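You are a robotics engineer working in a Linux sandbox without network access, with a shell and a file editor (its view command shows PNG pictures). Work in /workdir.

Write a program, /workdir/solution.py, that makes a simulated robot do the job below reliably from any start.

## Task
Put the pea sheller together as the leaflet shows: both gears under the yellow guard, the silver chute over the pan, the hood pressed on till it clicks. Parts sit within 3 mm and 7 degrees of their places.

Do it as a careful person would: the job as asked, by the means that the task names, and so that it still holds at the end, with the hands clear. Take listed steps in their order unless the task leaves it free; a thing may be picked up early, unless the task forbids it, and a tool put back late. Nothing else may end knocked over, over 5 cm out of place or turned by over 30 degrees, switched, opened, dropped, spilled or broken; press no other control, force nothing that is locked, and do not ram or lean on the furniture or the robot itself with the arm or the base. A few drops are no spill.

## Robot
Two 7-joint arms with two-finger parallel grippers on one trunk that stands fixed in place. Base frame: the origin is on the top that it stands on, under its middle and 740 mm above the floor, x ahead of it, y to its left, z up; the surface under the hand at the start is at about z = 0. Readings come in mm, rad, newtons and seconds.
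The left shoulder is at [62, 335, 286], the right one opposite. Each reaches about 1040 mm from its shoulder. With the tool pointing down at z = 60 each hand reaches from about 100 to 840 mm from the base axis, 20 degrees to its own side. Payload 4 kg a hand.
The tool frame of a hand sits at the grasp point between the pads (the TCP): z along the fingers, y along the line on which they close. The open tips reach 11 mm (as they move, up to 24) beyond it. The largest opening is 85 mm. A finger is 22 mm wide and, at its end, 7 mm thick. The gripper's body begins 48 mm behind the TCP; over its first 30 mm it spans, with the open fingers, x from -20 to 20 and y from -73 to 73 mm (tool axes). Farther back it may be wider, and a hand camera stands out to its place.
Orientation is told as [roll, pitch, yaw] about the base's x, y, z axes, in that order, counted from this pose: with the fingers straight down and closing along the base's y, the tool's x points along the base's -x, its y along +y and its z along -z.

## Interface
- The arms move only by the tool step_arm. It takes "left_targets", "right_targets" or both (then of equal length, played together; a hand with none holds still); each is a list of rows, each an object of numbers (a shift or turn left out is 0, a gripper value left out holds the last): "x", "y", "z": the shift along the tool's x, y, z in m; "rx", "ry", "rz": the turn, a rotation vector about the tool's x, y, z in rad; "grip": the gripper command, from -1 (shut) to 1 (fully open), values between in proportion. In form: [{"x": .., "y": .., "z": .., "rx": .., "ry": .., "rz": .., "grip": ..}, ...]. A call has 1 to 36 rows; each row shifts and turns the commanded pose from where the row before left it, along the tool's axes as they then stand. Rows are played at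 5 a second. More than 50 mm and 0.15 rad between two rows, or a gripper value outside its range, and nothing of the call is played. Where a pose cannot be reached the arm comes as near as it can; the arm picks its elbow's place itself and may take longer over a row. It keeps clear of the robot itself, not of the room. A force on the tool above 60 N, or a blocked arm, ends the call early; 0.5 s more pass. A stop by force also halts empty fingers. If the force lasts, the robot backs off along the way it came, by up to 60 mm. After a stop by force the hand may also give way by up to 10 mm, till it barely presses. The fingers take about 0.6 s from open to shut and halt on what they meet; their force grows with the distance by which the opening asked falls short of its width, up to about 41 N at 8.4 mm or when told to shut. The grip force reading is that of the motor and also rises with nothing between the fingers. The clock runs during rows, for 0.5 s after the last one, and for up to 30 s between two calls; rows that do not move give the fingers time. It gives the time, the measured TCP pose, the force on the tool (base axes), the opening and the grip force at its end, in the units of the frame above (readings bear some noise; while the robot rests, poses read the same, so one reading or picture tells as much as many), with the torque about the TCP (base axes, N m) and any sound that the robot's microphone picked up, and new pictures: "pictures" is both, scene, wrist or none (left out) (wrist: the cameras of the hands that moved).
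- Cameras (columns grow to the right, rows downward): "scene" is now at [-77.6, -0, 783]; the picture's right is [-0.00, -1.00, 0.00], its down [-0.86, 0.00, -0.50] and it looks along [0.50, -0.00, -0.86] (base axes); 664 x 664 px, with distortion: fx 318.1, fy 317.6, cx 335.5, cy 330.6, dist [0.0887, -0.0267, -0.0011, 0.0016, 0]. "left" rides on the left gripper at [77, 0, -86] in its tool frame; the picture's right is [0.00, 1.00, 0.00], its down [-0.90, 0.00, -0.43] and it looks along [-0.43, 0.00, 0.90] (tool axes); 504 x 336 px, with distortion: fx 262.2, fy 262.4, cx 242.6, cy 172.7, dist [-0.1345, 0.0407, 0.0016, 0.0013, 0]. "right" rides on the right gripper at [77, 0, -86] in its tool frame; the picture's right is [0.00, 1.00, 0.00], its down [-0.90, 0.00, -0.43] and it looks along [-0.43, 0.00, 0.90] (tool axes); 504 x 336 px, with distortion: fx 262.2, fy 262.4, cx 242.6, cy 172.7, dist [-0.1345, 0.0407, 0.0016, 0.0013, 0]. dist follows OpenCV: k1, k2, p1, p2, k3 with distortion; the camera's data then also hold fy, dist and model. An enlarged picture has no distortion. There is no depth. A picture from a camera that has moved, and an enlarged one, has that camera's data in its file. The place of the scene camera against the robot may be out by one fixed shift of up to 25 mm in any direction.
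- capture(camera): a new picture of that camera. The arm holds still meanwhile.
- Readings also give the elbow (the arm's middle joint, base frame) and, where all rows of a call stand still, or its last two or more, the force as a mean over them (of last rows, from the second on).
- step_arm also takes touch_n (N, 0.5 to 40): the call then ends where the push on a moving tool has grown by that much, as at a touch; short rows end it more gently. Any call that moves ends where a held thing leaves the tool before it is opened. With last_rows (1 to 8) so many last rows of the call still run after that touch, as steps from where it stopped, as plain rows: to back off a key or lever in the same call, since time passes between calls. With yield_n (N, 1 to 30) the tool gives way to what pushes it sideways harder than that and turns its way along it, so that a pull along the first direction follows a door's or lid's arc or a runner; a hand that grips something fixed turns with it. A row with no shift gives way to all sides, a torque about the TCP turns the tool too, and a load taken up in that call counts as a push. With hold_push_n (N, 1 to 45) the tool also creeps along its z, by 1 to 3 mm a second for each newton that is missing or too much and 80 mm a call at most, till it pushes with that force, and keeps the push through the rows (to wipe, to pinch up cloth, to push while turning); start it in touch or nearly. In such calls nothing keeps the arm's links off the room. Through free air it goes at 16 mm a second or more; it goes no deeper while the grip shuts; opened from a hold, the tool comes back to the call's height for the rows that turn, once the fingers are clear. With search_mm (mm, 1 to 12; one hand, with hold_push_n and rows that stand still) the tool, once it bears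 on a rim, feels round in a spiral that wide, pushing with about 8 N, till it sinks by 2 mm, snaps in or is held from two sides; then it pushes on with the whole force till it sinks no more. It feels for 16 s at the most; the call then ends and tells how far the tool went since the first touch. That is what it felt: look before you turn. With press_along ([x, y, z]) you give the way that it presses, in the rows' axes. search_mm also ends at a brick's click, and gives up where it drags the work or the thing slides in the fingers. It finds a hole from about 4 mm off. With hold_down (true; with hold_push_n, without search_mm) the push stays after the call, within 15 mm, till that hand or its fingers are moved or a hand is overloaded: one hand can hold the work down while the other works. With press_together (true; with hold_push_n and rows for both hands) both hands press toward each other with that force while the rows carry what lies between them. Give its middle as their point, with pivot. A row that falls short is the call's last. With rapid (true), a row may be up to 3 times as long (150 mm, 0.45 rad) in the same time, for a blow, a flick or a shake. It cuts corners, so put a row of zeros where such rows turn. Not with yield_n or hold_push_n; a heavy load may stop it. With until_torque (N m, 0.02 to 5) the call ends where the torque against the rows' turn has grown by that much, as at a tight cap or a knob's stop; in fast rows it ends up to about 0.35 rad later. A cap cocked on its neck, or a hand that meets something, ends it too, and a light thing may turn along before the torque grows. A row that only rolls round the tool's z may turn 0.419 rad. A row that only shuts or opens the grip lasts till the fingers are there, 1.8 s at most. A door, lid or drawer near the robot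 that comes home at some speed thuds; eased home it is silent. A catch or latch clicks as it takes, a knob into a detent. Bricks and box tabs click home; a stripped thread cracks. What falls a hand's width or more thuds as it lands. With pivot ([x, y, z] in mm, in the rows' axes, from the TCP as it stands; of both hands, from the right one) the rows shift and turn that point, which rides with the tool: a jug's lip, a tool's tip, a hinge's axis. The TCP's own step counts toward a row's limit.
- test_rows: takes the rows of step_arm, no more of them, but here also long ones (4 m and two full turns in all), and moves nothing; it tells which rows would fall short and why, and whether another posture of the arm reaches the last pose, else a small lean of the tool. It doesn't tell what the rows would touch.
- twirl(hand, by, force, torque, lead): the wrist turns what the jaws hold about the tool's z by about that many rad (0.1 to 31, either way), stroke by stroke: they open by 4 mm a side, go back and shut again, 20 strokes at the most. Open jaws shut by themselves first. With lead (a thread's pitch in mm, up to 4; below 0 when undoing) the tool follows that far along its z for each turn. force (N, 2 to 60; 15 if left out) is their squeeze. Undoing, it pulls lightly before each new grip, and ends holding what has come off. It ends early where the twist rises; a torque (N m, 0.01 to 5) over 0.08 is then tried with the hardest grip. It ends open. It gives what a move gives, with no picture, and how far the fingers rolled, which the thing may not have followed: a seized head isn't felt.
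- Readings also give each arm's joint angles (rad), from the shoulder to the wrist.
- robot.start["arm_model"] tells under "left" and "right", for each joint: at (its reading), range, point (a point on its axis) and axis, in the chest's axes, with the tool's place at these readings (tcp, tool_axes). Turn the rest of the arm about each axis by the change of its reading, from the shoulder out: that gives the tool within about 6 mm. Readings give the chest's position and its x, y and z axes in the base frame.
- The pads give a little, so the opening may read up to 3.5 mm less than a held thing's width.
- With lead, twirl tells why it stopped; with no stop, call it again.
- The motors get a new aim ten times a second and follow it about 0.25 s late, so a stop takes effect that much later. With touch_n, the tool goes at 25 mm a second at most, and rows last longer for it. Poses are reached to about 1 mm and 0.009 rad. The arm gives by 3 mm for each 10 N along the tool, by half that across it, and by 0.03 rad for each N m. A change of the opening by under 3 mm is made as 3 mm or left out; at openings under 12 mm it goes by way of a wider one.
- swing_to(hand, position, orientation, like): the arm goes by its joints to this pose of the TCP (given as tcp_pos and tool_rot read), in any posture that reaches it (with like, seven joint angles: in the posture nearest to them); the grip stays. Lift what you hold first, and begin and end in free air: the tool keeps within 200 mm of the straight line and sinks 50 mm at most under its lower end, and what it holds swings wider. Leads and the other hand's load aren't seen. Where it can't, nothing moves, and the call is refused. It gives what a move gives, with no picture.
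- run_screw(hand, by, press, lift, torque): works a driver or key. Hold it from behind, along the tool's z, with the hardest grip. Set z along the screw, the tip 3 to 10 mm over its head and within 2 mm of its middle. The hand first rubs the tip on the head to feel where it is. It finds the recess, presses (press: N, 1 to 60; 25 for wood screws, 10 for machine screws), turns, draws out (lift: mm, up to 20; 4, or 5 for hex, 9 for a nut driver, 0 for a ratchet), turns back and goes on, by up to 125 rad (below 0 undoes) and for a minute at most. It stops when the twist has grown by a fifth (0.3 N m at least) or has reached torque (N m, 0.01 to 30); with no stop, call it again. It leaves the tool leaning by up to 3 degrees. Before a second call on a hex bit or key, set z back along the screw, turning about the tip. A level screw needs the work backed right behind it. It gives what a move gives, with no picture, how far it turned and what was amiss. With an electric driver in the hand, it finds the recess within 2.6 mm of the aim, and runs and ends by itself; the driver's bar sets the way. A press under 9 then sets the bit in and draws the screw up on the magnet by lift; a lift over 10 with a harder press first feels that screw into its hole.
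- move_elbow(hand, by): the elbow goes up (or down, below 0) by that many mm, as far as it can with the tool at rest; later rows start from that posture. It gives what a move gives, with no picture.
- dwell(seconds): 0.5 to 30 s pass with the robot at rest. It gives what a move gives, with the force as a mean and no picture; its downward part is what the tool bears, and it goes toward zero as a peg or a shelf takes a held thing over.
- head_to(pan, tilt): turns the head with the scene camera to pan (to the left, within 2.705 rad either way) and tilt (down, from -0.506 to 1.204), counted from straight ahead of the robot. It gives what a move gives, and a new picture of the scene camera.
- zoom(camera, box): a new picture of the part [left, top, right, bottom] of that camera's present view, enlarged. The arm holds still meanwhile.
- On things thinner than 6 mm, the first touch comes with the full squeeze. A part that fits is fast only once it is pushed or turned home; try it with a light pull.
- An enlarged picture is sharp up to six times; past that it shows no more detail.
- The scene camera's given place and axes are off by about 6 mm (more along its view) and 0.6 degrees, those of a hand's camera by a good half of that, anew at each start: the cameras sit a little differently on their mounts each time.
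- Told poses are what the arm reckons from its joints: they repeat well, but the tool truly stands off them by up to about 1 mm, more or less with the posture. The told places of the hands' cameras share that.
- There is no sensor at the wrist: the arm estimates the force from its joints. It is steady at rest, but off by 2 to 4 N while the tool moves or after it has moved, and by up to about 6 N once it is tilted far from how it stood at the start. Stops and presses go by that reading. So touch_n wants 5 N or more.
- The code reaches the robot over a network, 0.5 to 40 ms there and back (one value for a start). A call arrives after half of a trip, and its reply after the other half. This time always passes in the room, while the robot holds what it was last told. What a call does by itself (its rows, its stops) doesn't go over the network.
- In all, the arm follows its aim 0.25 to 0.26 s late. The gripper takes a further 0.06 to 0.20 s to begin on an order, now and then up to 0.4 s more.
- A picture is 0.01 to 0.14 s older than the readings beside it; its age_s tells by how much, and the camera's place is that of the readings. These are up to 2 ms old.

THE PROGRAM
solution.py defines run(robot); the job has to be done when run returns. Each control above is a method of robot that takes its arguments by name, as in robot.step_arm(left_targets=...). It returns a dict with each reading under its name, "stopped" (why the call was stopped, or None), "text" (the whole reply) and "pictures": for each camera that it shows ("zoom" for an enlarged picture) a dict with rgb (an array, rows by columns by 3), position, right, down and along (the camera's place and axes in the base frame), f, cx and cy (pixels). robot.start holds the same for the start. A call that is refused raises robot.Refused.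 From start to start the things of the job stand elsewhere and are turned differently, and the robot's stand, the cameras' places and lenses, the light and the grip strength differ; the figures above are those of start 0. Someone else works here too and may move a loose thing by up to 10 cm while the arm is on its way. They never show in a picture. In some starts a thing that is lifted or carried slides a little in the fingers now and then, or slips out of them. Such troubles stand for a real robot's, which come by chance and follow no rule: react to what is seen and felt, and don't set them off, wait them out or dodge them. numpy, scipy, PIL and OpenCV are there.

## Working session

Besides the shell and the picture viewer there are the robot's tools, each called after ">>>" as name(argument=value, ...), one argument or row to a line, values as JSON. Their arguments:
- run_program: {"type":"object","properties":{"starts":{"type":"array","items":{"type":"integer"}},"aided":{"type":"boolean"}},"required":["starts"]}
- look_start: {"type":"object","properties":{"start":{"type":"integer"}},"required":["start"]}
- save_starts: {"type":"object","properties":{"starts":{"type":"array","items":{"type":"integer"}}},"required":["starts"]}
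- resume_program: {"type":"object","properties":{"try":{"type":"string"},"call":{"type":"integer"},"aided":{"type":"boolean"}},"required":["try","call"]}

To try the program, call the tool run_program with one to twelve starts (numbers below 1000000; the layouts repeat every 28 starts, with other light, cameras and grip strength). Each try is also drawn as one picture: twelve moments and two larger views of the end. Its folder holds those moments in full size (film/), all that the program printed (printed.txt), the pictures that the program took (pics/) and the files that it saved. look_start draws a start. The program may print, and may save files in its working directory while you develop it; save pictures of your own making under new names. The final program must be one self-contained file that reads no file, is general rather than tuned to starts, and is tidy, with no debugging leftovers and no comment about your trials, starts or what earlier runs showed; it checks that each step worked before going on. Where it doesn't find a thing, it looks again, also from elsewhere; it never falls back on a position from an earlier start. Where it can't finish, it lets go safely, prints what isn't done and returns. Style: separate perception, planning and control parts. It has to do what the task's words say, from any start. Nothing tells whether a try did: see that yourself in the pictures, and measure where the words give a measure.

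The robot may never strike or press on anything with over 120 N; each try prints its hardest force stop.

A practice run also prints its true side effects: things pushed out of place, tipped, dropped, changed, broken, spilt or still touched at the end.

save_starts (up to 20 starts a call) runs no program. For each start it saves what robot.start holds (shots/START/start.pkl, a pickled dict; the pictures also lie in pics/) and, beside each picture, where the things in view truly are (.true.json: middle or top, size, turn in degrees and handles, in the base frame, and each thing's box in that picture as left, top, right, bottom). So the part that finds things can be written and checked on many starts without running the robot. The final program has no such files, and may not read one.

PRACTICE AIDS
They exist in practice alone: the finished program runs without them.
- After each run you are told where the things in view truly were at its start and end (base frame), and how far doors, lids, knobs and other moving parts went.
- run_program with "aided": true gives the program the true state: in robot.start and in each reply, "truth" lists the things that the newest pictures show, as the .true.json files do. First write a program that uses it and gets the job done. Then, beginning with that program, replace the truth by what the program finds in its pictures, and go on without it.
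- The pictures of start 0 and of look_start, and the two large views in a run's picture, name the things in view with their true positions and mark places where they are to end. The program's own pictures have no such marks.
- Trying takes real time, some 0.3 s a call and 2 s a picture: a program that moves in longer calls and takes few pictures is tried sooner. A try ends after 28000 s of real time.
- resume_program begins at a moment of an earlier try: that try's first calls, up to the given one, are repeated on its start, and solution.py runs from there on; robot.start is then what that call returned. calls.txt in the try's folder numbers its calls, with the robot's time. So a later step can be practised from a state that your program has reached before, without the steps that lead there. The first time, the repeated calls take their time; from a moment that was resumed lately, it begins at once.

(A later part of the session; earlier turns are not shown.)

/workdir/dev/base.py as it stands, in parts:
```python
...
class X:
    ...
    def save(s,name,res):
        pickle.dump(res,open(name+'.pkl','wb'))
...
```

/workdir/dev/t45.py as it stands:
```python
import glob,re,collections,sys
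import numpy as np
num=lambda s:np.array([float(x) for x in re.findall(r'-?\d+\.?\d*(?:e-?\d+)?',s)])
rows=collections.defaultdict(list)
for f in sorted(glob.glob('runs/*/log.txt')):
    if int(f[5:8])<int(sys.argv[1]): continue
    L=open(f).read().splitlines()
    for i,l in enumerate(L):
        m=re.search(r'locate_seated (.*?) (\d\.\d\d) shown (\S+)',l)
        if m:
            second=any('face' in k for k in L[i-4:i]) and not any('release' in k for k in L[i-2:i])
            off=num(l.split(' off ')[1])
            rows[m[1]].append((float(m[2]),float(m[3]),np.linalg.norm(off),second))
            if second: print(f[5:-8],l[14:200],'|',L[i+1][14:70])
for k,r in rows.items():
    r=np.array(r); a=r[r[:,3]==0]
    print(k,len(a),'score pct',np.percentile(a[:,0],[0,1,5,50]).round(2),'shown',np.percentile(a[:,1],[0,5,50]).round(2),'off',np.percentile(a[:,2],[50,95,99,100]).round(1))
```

```bash
cd /workdir; ls runs/044_start309/pics | tr '\n' ' '; grep -n -i "chute" src/20_kit.py | head -30; python dev/t45.py 43; python dev/t44.py 43
```

```text
000_left.json 000_left.png 000_right.json 000_right.png 000_scene.json 000_scene.png 009_zoom.json 009_zoom.png 010_zoom.json 010_zoom.png 011_zoom.json 011_zoom.png 012_zoom.json 012_zoom.png 016_zoom.json 016_zoom.png 019_zoom.json 019_zoom.png 023_zoom.json 023_zoom.png 026_zoom.json 026_zoom.png 034_zoom.json 034_zoom.png 037_zoom.json 037_zoom.png 041_zoom.json 041_zoom.png 044_zoom.json 044_zoom.png 049_zoom.json 049_zoom.png 050_zoom.json 050_zoom.png 051_zoom.json 051_zoom.png 052_zoom.json 052_zoom.png 057_zoom.json 057_zoom.png 068_zoom.json 068_zoom.png 074_zoom.json 074_zoom.png 082_zoom.json 082_zoom.png 092_zoom.json 092_zoom.png 098_zoom.json 098_zoom.png 101_zoom.json 101_zoom.png 111_zoom.json 111_zoom.png 117_zoom.json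 117_zoom.png 121_zoom.json 121_zoom.png 132_zoom.json 132_zoom.png 138_zoom.json 138_zoom.png 142_zoom.json 142_zoom.png 153_zoom.json 153_zoom.png 158_zoom.json 158_zoom.png 163_zoom.json 163_zoom.png 171_zoom.json 171_zoom.png 177_zoom.json 177_zoom.png 185_zoom.json 185_zoom.png 194_zoom.json 194_zoom.png 198_zoom.json 198_zoom.png 207_zoom.json 207_zoom.png 208_zoom.json 208_zoom.png 209_zoom.json 209_zoom.png 210_zoom.json 210_zoom.png 214_zoom.json 214_zoom.png 222_zoom.json 222_zoom.png 228_zoom.json 228_zoom.png 232_zoom.json 232_zoom.png 241_zoom.json 241_zoom.png 246_zoom.json 246_zoom.png 250_zoom.json 250_zoom.png 259_zoom.json 259_zoom.png 264_zoom.json 264_zoom.png 272_zoom.json 272_zoom.png 280_zoom.json 280_zoom.png 290_zoom.json 290_zoom.png 298_zoom.json 298_zoom.png 306_zoom.json 306_zoom.png 318_zoom.json 318_zoom.png 319_zoom.json 319_zoom.png 320_zoom.json 320_zoom.png 321_zoom.json 321_zoom.png 325_zoom.json 325_zoom.png 333_zoom.json 333_zoom.png 341_zoom.json 341_zoom.png 345_zoom.json 345_zoom.png 353_zoom.json 353_zoom.png 361_zoom.json 361_zoom.png 367_zoom.json 367_zoom.png 376_zoom.json 376_zoom.png 381_zoom.json 381_zoom.png 385_zoom.json 385_zoom.png 393_zoom.json 393_zoom.png 399_zoom.json 399_zoom.png 51:def draw_chute(paint, bar, floor, wall):
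196:    """The ways to hold a chute by an end of its bar."""
221:HULL = Kind('hull chute',
222:            draw_chute('red', (-31.45, -25.6), [(-31.45, 20.4), (-31.45, 17.6), (31.5, 0), (31.5, 3.2)],
225:FEED = Kind('feed chute',
226:            draw_chute('silver', (25.25, 31.2), [(31.2, 20.7), (31.2, 17.6), (-31.5, 28.8), (-31.5, 31.7)],
043_start298  locate_seated crank roller 0.72 shown 0.96 at [509.53 -28.67  78.63]  off [3.42 0.13 3.11] | INT Setback: the crank roller is not seen in its seat.
pea pan 24 score pct [0.76 0.79 0.89 0.93] shown [0.84 0.87 0.92] off [0.5 0.9 1.  1. ]
bronze bearing 48 score pct [0.89 0.89 0.9  0.93] shown [0.39 0.42 0.46] off [0.6 0.9 1.  1. ]
crank roller 25 score pct [0.55 0.56 0.61 0.71] shown [0.89 0.89 0.94] off [1.  1.7 3.1 3.5]
nylon bearing 48 score pct [0.85 0.85 0.86 0.92] shown [0.59 0.62 0.64] off [1.2 1.6 1.7 1.8]
plain roller 24 score pct [0.64 0.65 0.67 0.71] shown [0.93 0.94 0.98] off [0.6 1.2 1.3 1.3]
pressure block 48 score pct [0.88 0.88 0.89 0.92] shown [0.75 0.76 0.78] off [0.6 0.9 0.9 1. ]
hull chute 24 score pct [0.85 0.85 0.85 0.88] shown [0.78 0.86 0.9 ] off [1.3 1.9 2.7 2.9]
feed chute 24 score pct [0.76 0.76 0.78 0.82] shown [0.87 0.87 0.89] off [1.1 1.4 1.6 1.7]
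gear guard 24 score pct [0.76 0.78 0.85 0.89] shown [0.47 0.47 0.51] off [0.7 1.2 1.3 1.3]
hood 24 score pct [0.69 0.69 0.7  0.74] shown [0.67 0.7  0.86] off [0.9 1.2 1.4 1.5]
pea pan 24 second feel 0 probe 0 2 probes 0 lifted 0 mean off [0.3  0.15 1.27] [0.25 0.3  0.36]
bronze bearing 48 second feel 0 probe 0 2 probes 0 lifted 0 mean off [ 0.22 -0.08  1.28] [0.25 0.34 0.34]
crank roller 25 second feel 0 probe 0 2 probes 0 lifted 0 mean off [0.31 0.11 1.3 ] [0.54 0.39 0.43]
nylon bearing 48 second feel 2 probe 1 2 probes 1 lifted 0 mean off [0.14 0.1  1.98] [0.27 0.31 6.31]
plain roller 24 second feel 0 probe 0 2 probes 0 lifted 0 mean off [0.08 0.14 1.28] [0.32 0.41 0.4 ]
pressure block 48 second feel 0 probe 0 2 probes 0 lifted 0 mean off [ 0.09  0.15 -0.38] [0.25 0.42 0.46]
hull chute 24 second feel 24 probe 2 2 probes 0 lifted 0 mean off [ 0.14 -0.1  -0.21] [0.35 0.28 0.47]
feed chute 24 second feel 24 probe 2 2 probes 0 lifted 0 mean off [ 0.02 -0.12 -0.4 ] [0.32 0.45 0.41]
gear guard 24 second feel 1 probe 1 2 probes 0 lifted 0 mean off [0.23 0.03 1.37] [0.42 0.38 0.94]
hood 24 second feel 3 probe 3 2 probes 0 lifted 0 mean off [0.07 0.02 0.93] [0.76 0.43 1.96]
```

```bash
cd /workdir; cat src/20_kit.py
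```

```text
# =============================================================================================
# The kit: drawings of the parts and of the hand, and the leaflet's steps
# =============================================================================================
# The frame's x runs from the gears to the crank and its y away from the pan; its origin is on
# the table between the cheeks. Each part is drawn as it sits in the frame.

SIDES = (-1, 1)
BOARD_TOP = 17.8
POST_TOP = 147.0
HALF_TURN = planar(0, 0, np.pi)


def rim(x, y, z, wall, chamfer, paint=None):
    """Four walls round the floor x by y, chamfered inside at the top."""
    def section(at, side):
        return [(at, z[0]), (at + side * wall, z[0]), (at + side * wall, z[1]),
                (at + side * chamfer, z[1]), (at, z[1] - 1.2 * chamfer)]
    return ([Prism(1, section(at, side), y[0] - wall, y[1] + wall, paint=paint) for at, side in zip(x, SIDES)]
            + [Prism(0, section(at, side), x[0] - wall, x[1] + wall, paint=paint) for at, side in zip(y, SIDES)])


def draw_frame():
    prisms = [box((-114, 114), (-124.2, 73.8), (0, 17.3)),
              *rim((-29.3, 29.3), (-112.6, -23.9), (17.3, 24), 3.75, 1.1),
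              box((-88.8, -52), (-27, 27), (63.7, 72), 'shade'),
              *rim((-84, -59.3), (-21.4, 21.4), (72, 80), 2.95, 1.25, 'shade')]
    post = [(11.1, 85.6), (21.9, 85.6), (21.9, 146.7), (13.5, 146.7), (11.1, 142.6)]
    pocket = [(29.1, 85.6), (37, 85.6), (37, 105.6), (31, 105.6), (29.1, 102.7)]
    stop = [(52, 79.4), (55.9, 79.4), (55.9, 101.5), (52.6, 101.5), (52, 100)]
    for s in SIDES:
        prisms.append(Prism(0, [(-46, 17.3), (46, 17.3), (37, 85.6), (-37, 85.6)], s * 40.1, s * 52, paint='shade'))
        for t in SIDES:
            prisms += [Prism(0, flipped(post, t), s * 40.1, s * 52, paint='shade'),
                       Prism(0, flipped(pocket, t), s * 40.1, s * 52, paint='shade'),
                       Prism(1, flipped(stop, s), t * 21.9, t * 35.9, paint='shade')]
    return Shape(prisms, 2.5, 'wood')


def draw_block(paint, height, groove_above, groove_below):
    cheek = [(9.54, 0), (10.64, 1.26), (10.64, height - 1.26), (9.54, height)]
    cheek += [(5.98, height), (4.45, height - 1.63)] if groove_above else [(4.45, height)]
    cheek += [(4.45, 1.63), (5.98, 0)] if groove_below else [(4.45, 0)]
    flange = [(6.48, 1.93), (7.7, 0), (9.44, 0), (9.44, height), (7.7, height), (6.48, height - 1.93)]
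    return Shape([box((-9.44, 9.44), (-4.45, 4.45), (4.46 * groove_below, height - 4.46 * groove_above))]
                 + [Prism(0, flipped(cheek, s), -9.44, 9.44) for s in SIDES]
                 + [Prism(1, flipped(flange, t), s * 9.54, s * 14.33) for s in SIDES for t in SIDES], 1, paint)


def draw_chute(paint, bar, floor, wall):
    return Shape([box((-51.4, 51.4), bar, (0, 17.6)), Prism(0, floor, -25.1, 25.1)]
                 + [Prism(0, wall, s * 25.1, s * 28) for s in SIDES], 2, paint)


def draw_roller(crank):
    prisms = [rod(12.9, -34, 34), rod(11.9, -76, -66.9, paint='silver'),
              rod(4, -66.9, 66.5 if crank else 59, paint='silver')]
    if crank:
        prisms += [box((66.5, 72.3), (-6, 6), (-59.2, 6.7), 'green'), rod(8.5, 73.6, 107.5, (0, -53.4), paint='shade')]
    return Shape(prisms, 2, 'red')


def draw_pan():
    def octagon(x, y, cut):
        half = [(-x, y - cut), (cut - x, y), (x - cut, y), (x, y - cut)]
        return np.vstack([half, flipped(half, -1, -1)])
    outer, inner = octagon(28.5, 43.6, 3), octagon(26.85, 41.95, 2)
    walls = [Prism(2, [outer[k - 1], outer[k], inner[k], inner[k - 1]], 1, 33.9) for k in range(8)]
    return Shape([Prism(2, inner, 0, 1.6), *walls], 2, 'white', filleted=True)


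def draw_guard():
    return Shape([box((-11.85, 11.85), (-20.85, 20.85), (72, 74.7)), box((-11.85, -9.15), (-20.85, 20.85), (0, 72))]
                 + [box((-9.15, 11.85), (s * 18.15, s * 20.85), (0, 72)) for s in SIDES],
                 1.5, 'yellow', shade=box((-10, 11), (-19, 19), (-1, 73)))


def draw_hood():
    skirt = [(23.55, 0), (26.1, 0), (26.1, 11), (22.2, 11), (22.2, 3)]
    tab = [(36, 1), (38.2, 1), (39.56, 4), (39.56, 11), (36, 11)]
    handle = [(-4.4, 15.45), (4.4, 15.45), (4.4, 29.3), (2.7, 31), (-2.7, 31), (-4.4, 29.3)]
    return Shape([box((-59, 59), (-26.2, 26.2), (11, 15.45)), Prism(0, handle, -20.25, 20.25)]
                 + [Prism(0, flipped(skirt, s), -57.2, 57.2) for s in SIDES]
                 + [Prism(1, flipped(tab, s), t * 15.2, t * 21.5) for s in SIDES for t in SIDES], 2, 'green')


def draw_rest():
    return Shape([box((-60, 60), (-24, 24), (0, 8))]
                 + [box((s * 42, s * 50), (-12, 12), (8, 27)) for s in SIDES], 2.5, 'wood')


def draw_leaflet():
    return Shape([Prism(0, [(-96.5, 0), (54.5, 261.5), (56, 260.5), (-95, 0)], -210, 210),
                  box((-210, 210), (-95, 96.5), (0, 1.5)),
                  Prism(0, [(96.5, 1.5), (-20, 1.5), (-20, 128), (22, 201)], -70, 70)], 8, 'white')


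@dataclass(eq=False)
class Pinch:
    """A way to hold a part between the pads. In each list the best choice comes first."""
    point: tuple            # the middle between the pads
    axis: np.ndarray        # the line on which they close
    width: float
    depths: tuple           # how far the tips may reach below the point
    slides: tuple = (0,)    # how far the pads may stand off it, either way
    skews: tuple = (0,)     # turns against the part, either way, that the closing jaws undo
    cost: float = 0.0
    radial: bool = False    # whether the tips point at the axis however the hand leans


@dataclass(eq=False)
class Kind:
    name: str
    shape: Shape
    count: int = 1
    pinches: tuple = ()
    twins: tuple = (np.eye(4),)     # turns that leave it looking the same
    downs: tuple = ()               # the directions in its own axes that can point down, the usual one first
    squeeze: float = 9.0            # how much narrower than the part the jaws are set

    def __post_init__(self):
        self.downs = self.downs or self._stable_downs()

    def _stable_downs(self):
        hull, middle = ConvexHull(self.shape.verts), self.shape.skin.mean(0)
        downs = [-Z]
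        for *normal, offset in hull.equations:
            normal = np.array(normal)
            if any(normal @ twin[:3, :3] @ down > .99 for down in downs for twin in self.twins):
                continue
            flat = rotation_between(normal, Z)[:2]
            foot = ConvexHull(self.shape.verts[np.abs(self.shape.verts @ normal + offset) < .2] @ flat.T)
            if np.max(foot.equations @ np.r_[flat @ middle, 1]) < -2:
                downs.append(normal)
        return tuple(downs)

    def resting(self, down, x, y, yaw):
        """Its pose when it lies on the table, that side down, with its middle over x, y."""
        rotation = turn(Z * yaw) @ rotation_between(down, -Z)
        middle = rotation @ self.shape.middle
        return pose((x - middle[0], y - middle[1], np.max(self.shape.verts @ down)), rotation)

    def rests(self):
        """Each different way for it to lie with its middle over the origin: that side down, at that pose."""
        rests = [(down, self.resting(down, 0, 0, 0) @ twin) for twin in self.twins for down in self.downs]
        return [(down, at) for k, (down, at) in enumerate(rests)
                if all(at[2, :3] @ other[2, :3] < .99 for _, other in rests[:k])]

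    def tipping(self, rest, way):
        """The point about which it tips that way from a resting pose, and up to what angle it would fall back."""
        verts, middle = apply(rest, self.shape.verts), apply(rest, self.shape.skin.mean(0))
        foot = verts[verts[:, 2] < .2]
        sides = ConvexHull((foot - middle)[:, :2]).equations
        return foot[np.argmax(foot @ way)], np.arctan2(1, middle[2] * np.max(sides[:, :2] @ way[:2] / -sides[:, 2]))

    def readiness(self, down):
        """1 for a side down from which it can go into the frame as it lies, and less the more it has to be turned."""
        if self is CRANK:
            return 1.0
        rightable = any(abs(pinch.axis @ down) + abs(pinch.axis[2]) < .2 for pinch in self.pinches)
        return max(-twin[2, :3] @ down for twin in self.twins) - .5 * (bool(self.pinches) and not rightable)

    def lies_ready(self, at):
        return self.readiness(self.down_of(at)[0]) > .99

    def lies_flat(self, at):
        down, twin = self.down_of(at)
        return -twin[2, :3] @ down > .997 and apply(at, self.shape.verts)[:, 2].min() < 2.5

    def down_of(self, at):
        """The nearest of its resting directions to a pose, and the twin of the pose that lies so."""
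        return max(((down, at @ twin) for down in self.downs for twin in self.twins),
                   key=lambda pair: -pair[1][2, :3] @ pair[0])


@dataclass(eq=False)
class Thing(Body):
    kind: Kind = None
    astray: bool = False    # whether it rests on something else than the bare table


def block_kind(name, paint, height, groove_above, groove_below, depth):
    middle = (0, 0, height / 2)
    twins = [np.eye(4), HALF_TURN]
    if groove_above and groove_below:
        twins += [twin @ pose((0, 0, height), turn(X * np.pi)) for twin in twins]
    pinches = (Pinch(middle, X, 18.9, (depth, 7, 6.5 - height / 2), (0, 5, 11)),
               Pinch(middle, Y, 28.7, (7, 6.5 - height / 2), (0, 3.5, 8), cost=1.5),
               Pinch(middle, Z, height, (7, 0), (0, 8, 14), cost=3))
    return Kind(name, draw_block(paint, height, groove_above, groove_below), 2, pinches, tuple(twins))


def bar_pinches(y):
    """The ways to hold a chute by an end of its bar."""
    return [Pinch((43 * s, y, 8.8), axis, width, (5,), cost=cost)
            for axis, width, cost in ((Y, 5.9, 3), (Z, 17.6, 3.5)) for s in SIDES]


SKEWS = (0, .2, .4)
END_TO_END = Pinch((0, 0, 0), X, 68, (-5.5,), cost=2.5, radial=True)
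QUARTER_ROLLS = tuple(pose(rotation=turn(X * k * np.pi / 2)) for k in range(4))

FRAME = Kind('frame', draw_frame(), downs=(-Z,))
LEAFLET = Kind('leaflet', draw_leaflet(), downs=(-Z,))
REST = Kind('roller rest', draw_rest(), twins=(np.eye(4), HALF_TURN), downs=(-Z,))
PAN = Kind('pea pan', draw_pan(), 1,
           (Pinch((0, 0, 22), X, 57, (8, 1), (0, 15, 30)), Pinch((0, 0, 17), Z, 33.9, (-14,), (0, 25), cost=2),
            *(Pinch((0, 42.8 * s, 22), Y, 1.7, (4,), cost=3) for s in SIDES),
            *(Pinch((27.7 * s, 0, 22), X, 1.7, (4,), cost=3) for s in SIDES)),
           (np.eye(4), HALF_TURN), squeeze=5)
BRONZE = block_kind('bronze bearing', 'bronze', 14, True, False, 3.8)
NYLON = block_kind('nylon bearing', 'white', 27, True, True, -1.5)
PRESSURE = block_kind('pressure block', 'black', 19.9, False, True, .5)
CRANK = Kind('crank roller', draw_roller(True), 1,
             (*(Pinch((0, 0, 0), axis, 26, (8, 3), (0, 20), SKEWS[:2]) for axis in (Z, Y)), END_TO_END),
             downs=(unit(-Y - .082 * Z), unit(Y - .082 * Z)))
PLAIN = Kind('plain roller', draw_roller(False), 1,
             (Pinch((-8, 0, 0), Y, 26, (8, 3), (0, 16), SKEWS), END_TO_END), QUARTER_ROLLS, downs=(-Z,))
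HULL = Kind('hull chute',
            draw_chute('red', (-31.45, -25.6), [(-31.45, 20.4), (-31.45, 17.6), (31.5, 0), (31.5, 3.2)],
                       [(-25.4, 0), (-25.4, 35.5), (31.5, 14.4), (31.5, 0)]),
            1, (Pinch((0, 0, 14), X, 56, (7, -5), (0, 12)), *bar_pinches(-28.5)))
FEED = Kind('feed chute',
            draw_chute('silver', (25.25, 31.2), [(31.2, 20.7), (31.2, 17.6), (-31.5, 28.8), (-31.5, 31.7)],
                       [(25.2, 0), (25.2, 35.7), (-31.5, 45.6), (-31.5, 30.8), (-16.7, 0)]),
            1, (Pinch((0, 0, 23), X, 56, (7, -3), (0, 12)), *bar_pinches(28.2)))
GUARD = Kind('gear guard', draw_guard(), 1,
             (Pinch((0, 0, 58), Y, 41.7, (7,), (0, 8)), Pinch((0, 0, 64), X, 23.7, (9,), (0, 10), cost=2)), squeeze=6)
HOOD = Kind('hood', draw_hood(), 1,
            (Pinch((0, 0, 23), Y, 10.1, (4.8,), (0, 10), SKEWS), Pinch((0, 0, 23), X, 44, (4.8,), cost=1.5),
             Pinch((0, 0, 8), Y, 52.4, (5,), (0, 35), cost=2.5),
             *(Pinch((35 * s, 22 * t, 7.7), Z, 15.45, (9,), cost=2.5) for s in SIDES for t in SIDES),
             *(Pinch((0, 24.15 * s, 4), Y, 3.9, (4.5,), (0, 12), cost=3.5) for s in SIDES)),
            (np.eye(4), HALF_TURN), squeeze=12)
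PARTS = (HOOD, CRANK, HULL, PLAIN, GUARD, BRONZE, PAN, FEED, NYLON, PRESSURE)


@dataclass(eq=False)
class Step:
    """One part to set into the frame, straight down."""
    kind: Kind
    seat: tuple             # where its origin ends, in the frame's axes
    mouth: float            # the height of its origin when it is just clear of all that it passes
    drop: float = 0.0       # how far above its seat it is let go, where the fingers can't follow it down
    throat: float = 0.0     # how far above its seat the fit gets tight, where that is well below the mouth
    lean: float = .3        # how far from upright the hand may be that sets it
    turns: tuple = ()       # the ways round that it may sit, if they aren't its twins

    def __post_init__(self):
        self.turns = self.turns or self.kind.twins


STEPS = (
    Step(PAN, (0, -68.3, BOARD_TOP), 26, lean=1.),
    *(Step(BRONZE, (46 * s, 0, 86), POST_TOP) for s in SIDES),
    Step(CRANK, (0, 0, 99.5), POST_TOP + 4, turns=QUARTER_ROLLS[1::2] + QUARTER_ROLLS[:1]),
    *(Step(NYLON, (46 * s, 0, 100), POST_TOP) for s in SIDES),
    Step(PLAIN, (0, 0, 126.5), POST_TOP + 4),
    *(Step(PRESSURE, (46 * s, 0, 127), POST_TOP, drop=5) for s in SIDES),
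    Step(HULL, (0, 54.2, 86), POST_TOP, throat=20),
    Step(FEED, (0, -54.3, 86), POST_TOP, throat=20),
    Step(GUARD, (-71.7, 0, 72), 140),
    Step(HOOD, (0, 0, 139.5), POST_TOP, lean=.6),
)


def tip_reach(width):
    """How far the fingertips reach past the TCP at an opening."""
    return min(24.0, np.sqrt(57.15 ** 2 - (width / 2 - 4.9) ** 2) - 32.04) if width > 10 else 24.0


@functools.cache
def draw_hand(width):
    """The gripper with its camera, in the tool's axes, at an opening in whole mm."""
    tip, half = tip_reach(width), width / 2
    knuckle = 61 + width / 7
    prisms = [box((-20, 20), (-24, 24), (-60, -48)), box((-30, 30), (-42, 42), (-85, -60)),
              rod(46, -185, -85, axis=2), box((-57, -37), (-16, 16), (-122, -85)),
              box((40, 100), (-15, 15), (-120, -82)), box((35, 82), (-45, 45), (-178, -130))]
    finger = [(half, tip), (half + 6.5, tip), (half + 13, tip - 8), (half + 14, tip - 37), (half, tip - 37)]
    links = [(half + 3, tip - 37), (half + 24, tip - 37), (half + 30, tip - 45), (knuckle, -62), (knuckle, -76),
             (20, -76), (8, -55)]
    for s in SIDES:
        corners = flipped(links, s)
        prisms += [Prism(0, flipped(finger, s), -11, 11), Prism(0, corners[ConvexHull(corners).vertices], -20, 20)]
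    return Shape(prisms, 5)


HEAD_POST = Shape([rod(52, 0, 45, axis=2), box((-38, 38), (-30, 30), (45, 92)), box((-95, 78), (-26, 26), (90, 114)),
                   Prism(1, [(-20, 112), (18, 112), (-108, 690), (-142, 690)], -18, 18)], 12)
```

```bash
cd /workdir; sed -n 250,268p runs/044_start309/calls.txt | cut -c1-200; cat dev/inner.py; cat dev/t44.py; grep -n "def feel" -A28 src/50_control.py;  grep -n "def probe" -A16 src/50_control.py; grep -n "def press" -A12 src/50_control.py
```

```text
250 409.8 s step_arm
251 414.1 s step_arm
252 415.1 s step_arm
253 417.0 s step_arm
254 417.0 s zoom
255 419.1 s test_rows
256 419.2 s test_rows
257 426.2 s step_arm
258 427.9 s swing_to
259 429.1 s step_arm
260 433.8 s step_arm
261 433.9 s zoom
262 434.2 s test_rows
263 434.3 s test_rows
264 434.7 s test_rows
265 435.0 s test_rows
266 435.0 s test_rows
267 435.3 s test_rows
268 441.1 s step_arm
import sys,glob,os
from PIL import Image,ImageDraw
ks=[int(k) for k in sys.argv[1].split(',')]
runs=sys.argv[2:]; W=390
sheet=Image.new('RGB',(W*len(ks),262*len(runs)))
for i,r in enumerate(runs):
    d=glob.glob(f'runs/*_start{r}')[-1]
    fs=sorted(glob.glob(d+'/pics/*_zoom.png'),key=lambda f:int(os.path.basename(f).split('_')[0]))
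    for j,k in enumerate(ks):
        im=Image.open(fs[-k]); im.thumbnail((W,260)); ImageDraw.Draw(im).text((4,4),f'{d[5:]} -{k}',fill='magenta')
        sheet.paste(im,(j*W,i*262))
sheet.save('/tmp/inner.png')
"""Statistics of insertions: for each kind, how often the first feel stopped short, with the in-hand error."""
import glob,re,collections,sys
import numpy as np
num=lambda s:np.array([float(x) for x in re.findall(r'-?\d+\.?\d*(?:e-?\d+)?',s)])
rows=collections.defaultdict(list)
for f in sorted(glob.glob('runs/*/log.txt')):
    if int(f[5:8])<int(sys.argv[1]): continue
    L=open(f).read().splitlines(); held=None
    for i,l in enumerate(L):
        m=re.search(r'locate_held (.*?) (\d\.\d\d) shown',l)
        if m: held=(m[1],l,i)
        if held and 'refine frame' in l and i==held[2]+1:
            seq=[]
            for k in L[i+1:i+22]:
                if 'locate_held' in k or 'release' in k or 'Setback' in k: break
                if ' feel ' in k: seq.append(('feel',num(k.split('off')[1].split('F')[0])))
                if 'probe at' in k: seq.append(('probe',num(k.split('probe at')[1])))
            if seq: rows[held[0]].append((f,held[1],l,seq,'release' in k))
for kind,r in rows.items():
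    first=np.array([x[3][0][1] for x in r])
    print(kind,len(r),'second feel',sum(sum(s[0]=='feel' for s in x[3])>1 for x in r),'probe',sum(any(s[0]=='probe' for s in x[3]) for x in r),'2 probes',sum(sum(s[0]=='probe' for s in x[3])>1 for x in r),'lifted',sum(not x[4] for x in r),'mean off',first.mean(0).round(2),first.std(0).round(2))
if len(sys.argv)>2:
  for x in rows[sys.argv[2]]:
    if len(x[3])>1: print(x[0][5:-8],x[1][14:190],[(a,b.tolist()) for a,b in x[3]],x[4])
145:    def feel(self, arm, goal, stride, touch):
146-        """Go slowly to a pose, and stop if the push on the tool grows by 'touch' newtons."""
147-        return self.play(arm, between(arm.aim, goal, stride), touch_n=touch)
148-
149-    def set_jaws(self, arm, width):
150-        self.call('step_arm', **{f'{arm.name}_targets': [{'grip': float(np.clip(width / 42.5 - 1, -1, 1))}]})
151-
152-    def open_to(self, arm, width):
153-        if abs(arm.width - width) > 3:
154-            self.set_jaws(arm, width)
155-
156-    def probe(self, arm):
157-        """With a part caught on a rim, feel round in a spiral until it sinks. A spiral that runs out leaves the
158-        commanded pose off the tool, so the arm is then told to be where it is."""
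159-        reply = self.call('step_arm', **{f'{arm.name}_targets': [{'z': 0.0}] * 5}, hold_push_n=12, search_mm=4,
160-                          press_along=(-arm.tool[2, :3]).tolist())
161-        arm.sent_to(arm.tool)
162-        if not reply['stopped']:
163-            self.swing(arm, arm.tool, arm.joints)
164-
165-    def press(self, arm, newtons):
166-        """Push along the tool with that force. The arm gives, so the commanded pose then lies well past the tool."""
167-        self.call('step_arm', **{f'{arm.name}_targets': [{'z': 0.0}] * 12}, hold_push_n=newtons)
168-        arm.sent_to(arm.tool)
169-
170-    def heard_click(self):
171-        return 'click' in self.heard or 'snap' in self.heard
172-
173-
156:    def probe(self, arm):
157-        """With a part caught on a rim, feel round in a spiral until it sinks. A spiral that runs out leaves the
158-        commanded pose off the tool, so the arm is then told to be where it is."""
159-        reply = self.call('step_arm', **{f'{arm.name}_targets': [{'z': 0.0}] * 5}, hold_push_n=12, search_mm=4,
160-                          press_along=(-arm.tool[2, :3]).tolist())
161-        arm.sent_to(arm.tool)
162-        if not reply['stopped']:
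163-            self.swing(arm, arm.tool, arm.joints)
164-
165-    def press(self, arm, newtons):
166-        """Push along the tool with that force. The arm gives, so the commanded pose then lies well past the tool."""
167-        self.call('step_arm', **{f'{arm.name}_targets': [{'z': 0.0}] * 12}, hold_push_n=newtons)
168-        arm.sent_to(arm.tool)
169-
170-    def heard_click(self):
171-        return 'click' in self.heard or 'snap' in self.heard
172-
165:    def press(self, arm, newtons):
166-        """Push along the tool with that force. The arm gives, so the commanded pose then lies well past the tool."""
167-        self.call('step_arm', **{f'{arm.name}_targets': [{'z': 0.0}] * 12}, hold_push_n=newtons)
168-        arm.sent_to(arm.tool)
169-
170-    def heard_click(self):
171-        return 'click' in self.heard or 'snap' in self.heard
172-
173-
174-class Cameras:
175-    """Takes enlarged pictures, with each camera's pose corrected by what has been learnt of its error."""
176-
177-    def __init__(self, rig, bench):
```

```bash
cd /workdir; python - <<'E'
from PIL import Image
import glob
d='runs/044_start309/pics/'
fs=['246','250','259','264']
ims=[Image.open(d+f+'_zoom.png') for f in fs]
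print([i.size for i in ims])
W=700
s=Image.new('RGB',(W*2,470*2))
for k,i in enumerate(ims):
    i.thumbnail((W,468)); s.paste(i,((k%2)*W,(k//2)*470))
s.save('/tmp/m.png')
E
ls runs/044_start309/film; grep -h "lower hull\|lower feed\|probe at" runs/04[34]*/log.txt | grep -v "lower pre" | head -80
```

```text
[(504, 332), (504, 332), (504, 332), (504, 332)]
00_0s.png
01_29s.png
02_58s.png
03_97s.png
04_126s.png
05_163s.png
06_196s.png
07_248s.png
08_310s.png
09_388s.png
10_484s.png
11_594s.png
 555.9 #341    lower hull chute True [ 0.32 -0.09  0.83]
 597.6 #363    lower feed chute True [ 0.42 -0.21  0.69]
 473.4 #295    lower hull chute True [ 0.15 -0.28  0.19]
 502.4 #314    lower feed chute True [ 0.41 -0.59  0.81]
 596.9 #369    probe at [438.83 -29.22 181.8 ]
 379.9 #238    lower hull chute True [ 0.14 -0.53  0.49]
 444.0 #276    lower feed chute True [ 0.71 -0.1   0.83]
 501.4 #288    probe at [489.94  24.63 110.7 ]
 501.4 #288    lower hull chute True [-0.42 -0.07 -1.04]
 533.7 #307    lower feed chute True [0.41 0.25 1.08]
 429.4 #289    lower hull chute True [ 0.23 -0.61  0.41]
 492.3 #313    probe at [490.94 -85.2  118.9 ]
 492.3 #313    lower feed chute True [-1.12 -1.24 -2.08]
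 398.3 #258    lower hull chute True [ 0.18 -0.72  1.43]
 434.0 #280    lower feed chute True [ 0.32 -0.32  0.47]
 427.4 #272    lower hull chute True [ 0.35 -0.48  0.4 ]
 464.5 #294    lower feed chute True [ 0.06 -0.37  0.53]
 457.7 #279    lower hull chute True [ 0.34 -0.53  0.58]
 488.7 #299    lower feed chute True [ 0.21 -0.34  0.47]
 545.2 #322    probe at [419.04 -29.78 148.1 ]
 546.6 #375    lower hull chute True [-0.56 -0.13  0.42]
 576.4 #394    lower feed chute True [ 0.53 -0.28  0.5 ]
 649.9 #436    probe at [270.76 -90.48 181.  ]
 517.1 #317    lower hull chute True [-0.23  0.39  0.49]
 563.3 #341    lower feed chute True [0.41 0.48 0.51]
 671.7 #402    probe at [489.06 -30.33 181.6 ]
 377.6 #247    lower hull chute True [ 0.35 -0.8   0.14]
 406.9 #266    lower feed chute True [ 0.11 -0.04  0.38]
 409.2 #249    lower hull chute True [ 0.01 -0.32 -0.51]
 440.3 #268    lower feed chute True [0.07 0.02 0.05]
 449.7 #288    lower hull chute True [0.02 0.14 0.82]
 486.2 #310    lower feed chute True [0.35 0.06 0.64]
 242.8 #151    probe at [435.09 -31.11 148.6 ]
 251.6 #152    probe at [435.29 -31.01 138.1 ]
 366.8 #229    lower hull chute True [-0.28 -0.79  0.72]
 403.7 #251    lower feed chute True [-0.13  0.32 -0.04]
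 407.2 #259    lower hull chute True [0.17 0.02 0.05]
 442.4 #281    lower feed chute True [0.52 0.21 0.97]
 381.9 #244    lower hull chute True [ 0.39 -0.14  0.56]
 411.5 #263    lower feed chute True [0.31 0.19 0.67]
 813.5 #424    lower hull chute True [0.01 0.38 0.85]
 854.9 #446    lower feed chute True [-0.32 -0.2   0.36]
 414.1 #251    probe at [390.11  25.48 116.  ]
 414.1 #251    lower hull chute True [-0.63  0.43  2.42]
 515.2 #318    lower feed chute True [ 0.13 -0.04  0.12]
 379.9 #241    lower hull chute True [ 0.46 -0.87  0.28]
 424.8 #264    lower feed chute True [0.17 0.96 0.92]
 506.7 #340    lower hull chute True [ 0.16 -0.71  0.94]
 544.4 #362    lower feed chute True [0.34 0.14 0.29]
 485.5 #322    lower hull chute True [0.46 0.15 0.29]
 533.3 #344    probe at [490.22 -84.85 122.7 ]
 533.3 #344    lower feed chute True [ 0.74 -0.1   0.77]
 539.5 #324    lower hull chute True [-0.24 -0.49  0.43]
 568.3 #343    lower feed chute True [0.12 0.22 0.69]
 448.4 #278    lower hull chute True [-0.4   0.28  0.61]
 487.5 #300    lower feed chute True [ 0.18 -0.22  0.44]
 494.8 #309    lower hull chute True [-0.73 -0.46  0.34]
 553.7 #357    lower feed chute True [-0.16 -0.   -0.25]
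```

View /tmp/m.png

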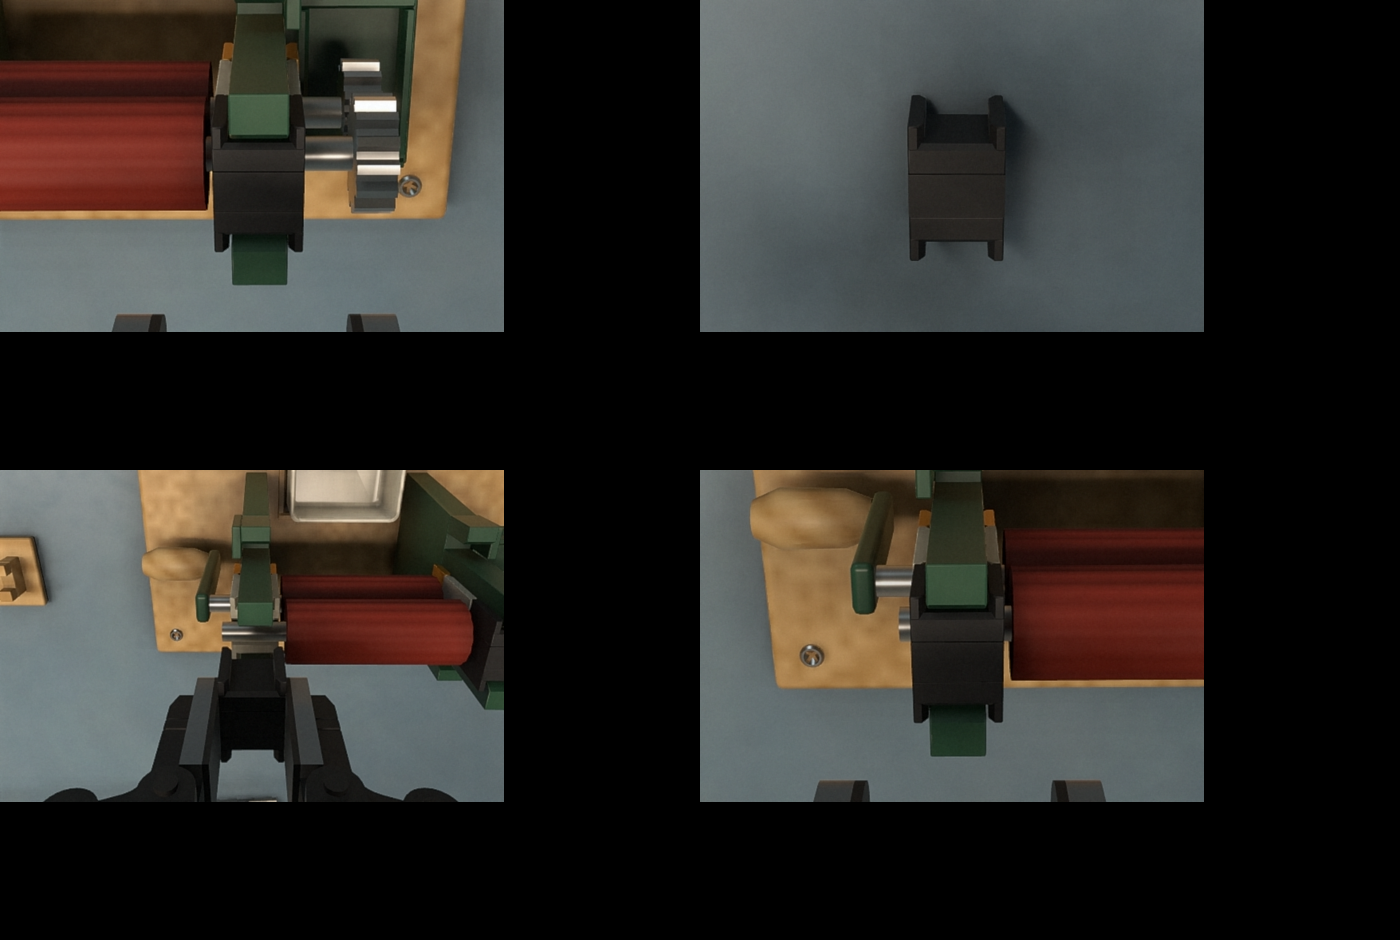

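```bash
cd /workdir; python - <<'E'
from PIL import Image
import glob,os
d='runs/044_start309/pics/'
fs=sorted(glob.glob(d+'*_zoom.png'))
sel=[fs[-20],fs[-19],fs[-7],fs[-1]]
print(sel)
ims=[Image.open(f).resize((756,498),Image.LANCZOS) for f in sel]
s=Image.new('RGB',(756*2,498*2))
for k,i in enumerate(ims):
    s.paste(i,((k%2)*756,(k//2)*498))
s.save('/tmp/m.png')
E
grep -h "locate_seated hull\|locate_seated feed" runs/04[34]*/log.txt | cut -c14-140 | sort -k2,2 | head -60
```

```text
['runs/044_start309/pics/280_zoom.png', 'runs/044_start309/pics/290_zoom.png', 'runs/044_start309/pics/361_zoom.png', 'runs/044_start309/pics/399_zoom.png']
  locate_seated feed chute 0.76 shown 0.87 at [ 265.04 -140.    108.23]  off [-0.57 -0.19 -0.47]
  locate_seated feed chute 0.78 shown 0.87 at [489.59 -83.97 108.49]  off [-0.2  -0.35 -0.78]
  locate_seated feed chute 0.78 shown 0.87 at [491.17 -84.66 107.85]  off [ 0.76 -0.49 -0.94]
  locate_seated feed chute 0.78 shown 0.88 at [488.78 -84.47 107.88]  off [-0.08 -0.5  -1.01]
  locate_seated feed chute 0.79 shown 0.88 at [489.57 -84.59 108.07]  off [-0.12 -0.55 -1.02]
  locate_seated feed chute 0.79 shown 0.88 at [490.4  -85.8  108.53]  off [ 0.6  -0.47 -0.72]
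  locate_seated feed chute 0.80 shown 0.87 at [215.05 -91.45 109.12]  off [-0.5  -0.52 -0.03]
  locate_seated feed chute 0.80 shown 0.88 at [490.77 -84.74 108.06]  off [ 0.08 -0.26 -0.91]
  locate_seated feed chute 0.80 shown 0.88 at [491.45 -83.8  107.96]  off [-0.29 -0.44 -0.98]
  locate_seated feed chute 0.81 shown 0.87 at [389.9  -84.71 107.94]  off [-0.22 -0.37 -0.84]
  locate_seated feed chute 0.81 shown 0.87 at [491.44 -84.24 108.04]  off [ 0.22 -0.48 -0.99]
  locate_seated feed chute 0.81 shown 0.89 at [491.45 -84.04 108.9 ]  off [ 0.51 -0.17 -0.55]
  locate_seated feed chute 0.83 shown 0.89 at [490.45 -86.59 108.  ]  off [ 0.14 -0.79 -1.2 ]
  locate_seated feed chute 0.83 shown 0.92 at [490.09 -84.81 108.13]  off [ 0.34 -0.3  -0.77]
  locate_seated feed chute 0.84 shown 0.91 at [490.15 -85.4  108.29]  off [ 0.2  -0.67 -0.79]
  locate_seated feed chute 0.85 shown 0.91 at [439.39 -83.91 108.18]  off [ 0.35 -0.83 -0.75]
  locate_seated feed chute 0.85 shown 0.92 at [390.69 -83.92 108.11]  off [ 0.24 -0.31 -1.04]
  locate_seated feed chute 0.85 shown 0.93 at [439.74 -84.34 108.36]  off [ 0.51 -0.49 -0.53]
  locate_seated feed chute 0.85 shown 0.93 at [489.69 -84.4  108.71]  off [ 0.25 -0.27 -0.64]
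  locate_seated feed chute 0.86 shown 0.89 at [489.55 -84.78 107.86]  off [ 0.07 -0.84 -0.99]
  locate_seated feed chute 0.86 shown 0.91 at [490.37 -84.13 108.31]  off [ 0.12 -0.83 -0.75]
  locate_seated feed chute 0.86 shown 0.91 at [491.6  -86.6  108.24]  off [ 1.13 -0.86 -0.88]
  locate_seated feed chute 0.86 shown 0.92 at [490.87 -85.18 108.29]  off [ 0.38 -0.61 -0.77]
  locate_seated feed chute 0.87 shown 0.92 at [490.35 -84.43 108.65]  off [ 0.32 -0.8  -0.19]
  locate_seated hull chute 0.85 shown 0.90 at [490.94  23.45 103.91]  off [ 0.15 -0.68 -0.1 ]
  locate_seated hull chute 0.85 shown 0.90 at [491.04  23.78 103.46]  off [ 0.32 -0.78 -0.84]
  locate_seated hull chute 0.86 shown 0.93 at [490.31  24.94 103.91]  off [ 0.22 -0.15 -0.4 ]
  locate_seated hull chute 0.87 shown 0.91 at [323.71 -91.48 103.71]  off [-0.55 -0.59 -0.57]
  locate_seated hull chute 0.87 shown 0.92 at [489.36  24.59 103.23]  off [-0.33 -0.48 -0.69]
  locate_seated hull chute 0.87 shown 0.92 at [490.56  22.83 103.01]  off [ 0.54 -0.54 -1.08]
  locate_seated hull chute 0.87 shown 0.93 at [491.24  22.64 102.72]  off [ 0.58 -0.31 -1.04]
  locate_seated hull chute 0.88 shown 0.90 at [ 373.44 -139.83  102.45]  off [-0.88 -0.17 -1.34]
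  locate_seated hull chute 0.88 shown 0.91 at [491.19  23.97 103.41]  off [ 0.78 -0.86 -0.94]
  locate_seated hull chute 0.88 shown 0.93 at [390.89  24.04 103.01]  off [ 0.28 -0.33 -0.82]
  locate_seated hull chute 0.88 shown 0.93 at [439.68  24.58 102.48]  off [ 0.09 -0.27 -1.45]
  locate_seated hull chute 0.88 shown 0.93 at [491.57  25.07 102.95]  off [ 0.3  -0.27 -0.92]
  locate_seated hull chute 0.89 shown 0.86 at [489.1   25.47 102.45]  off [-0.62  0.69 -1.44]
  locate_seated hull chute 0.89 shown 0.87 at [490.22  24.99 102.27]  off [-0.47  0.46 -1.59]
  locate_seated hull chute 0.89 shown 0.93 at [490.42  25.07 102.96]  off [ 0.52 -0.34 -1.19]
  locate_seated hull chute 0.91 shown 0.88 at [489.28  25.13 102.88]  off [-0.23  0.46 -1.31]
  locate_seated hull chute 0.91 shown 0.88 at [490.55  25.32 102.16]  off [ 0.07  0.37 -1.76]
  locate_seated hull chute 0.91 shown 0.88 at [490.86  23.35 103.06]  off [-0.16  0.46 -0.9 ]
  locate_seated hull chute 0.93 shown 0.87 at [489.8   25.11 102.36]  off [-0.21  0.38 -1.65]
  locate_seated hull chute 0.93 shown 0.87 at [490.74  24.04 102.75]  off [ 0.16  0.07 -1.14]
  locate_seated hull chute 0.93 shown 0.87 at [491.6   25.02 102.99]  off [ 0.21  0.79 -0.89]
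  locate_seated hull chute 0.93 shown 0.88 at [389.77  26.18 106.82]  off [-0.7   1.07  2.63]
  locate_seated hull chute 0.94 shown 0.87 at [438.36  26.07 102.49]  off [-0.46  0.44 -1.76]
  locate_seated hull chute 0.95 shown 0.78 at [490.05  24.55 102.33]  off [ 0.16  0.36 -1.59]
```

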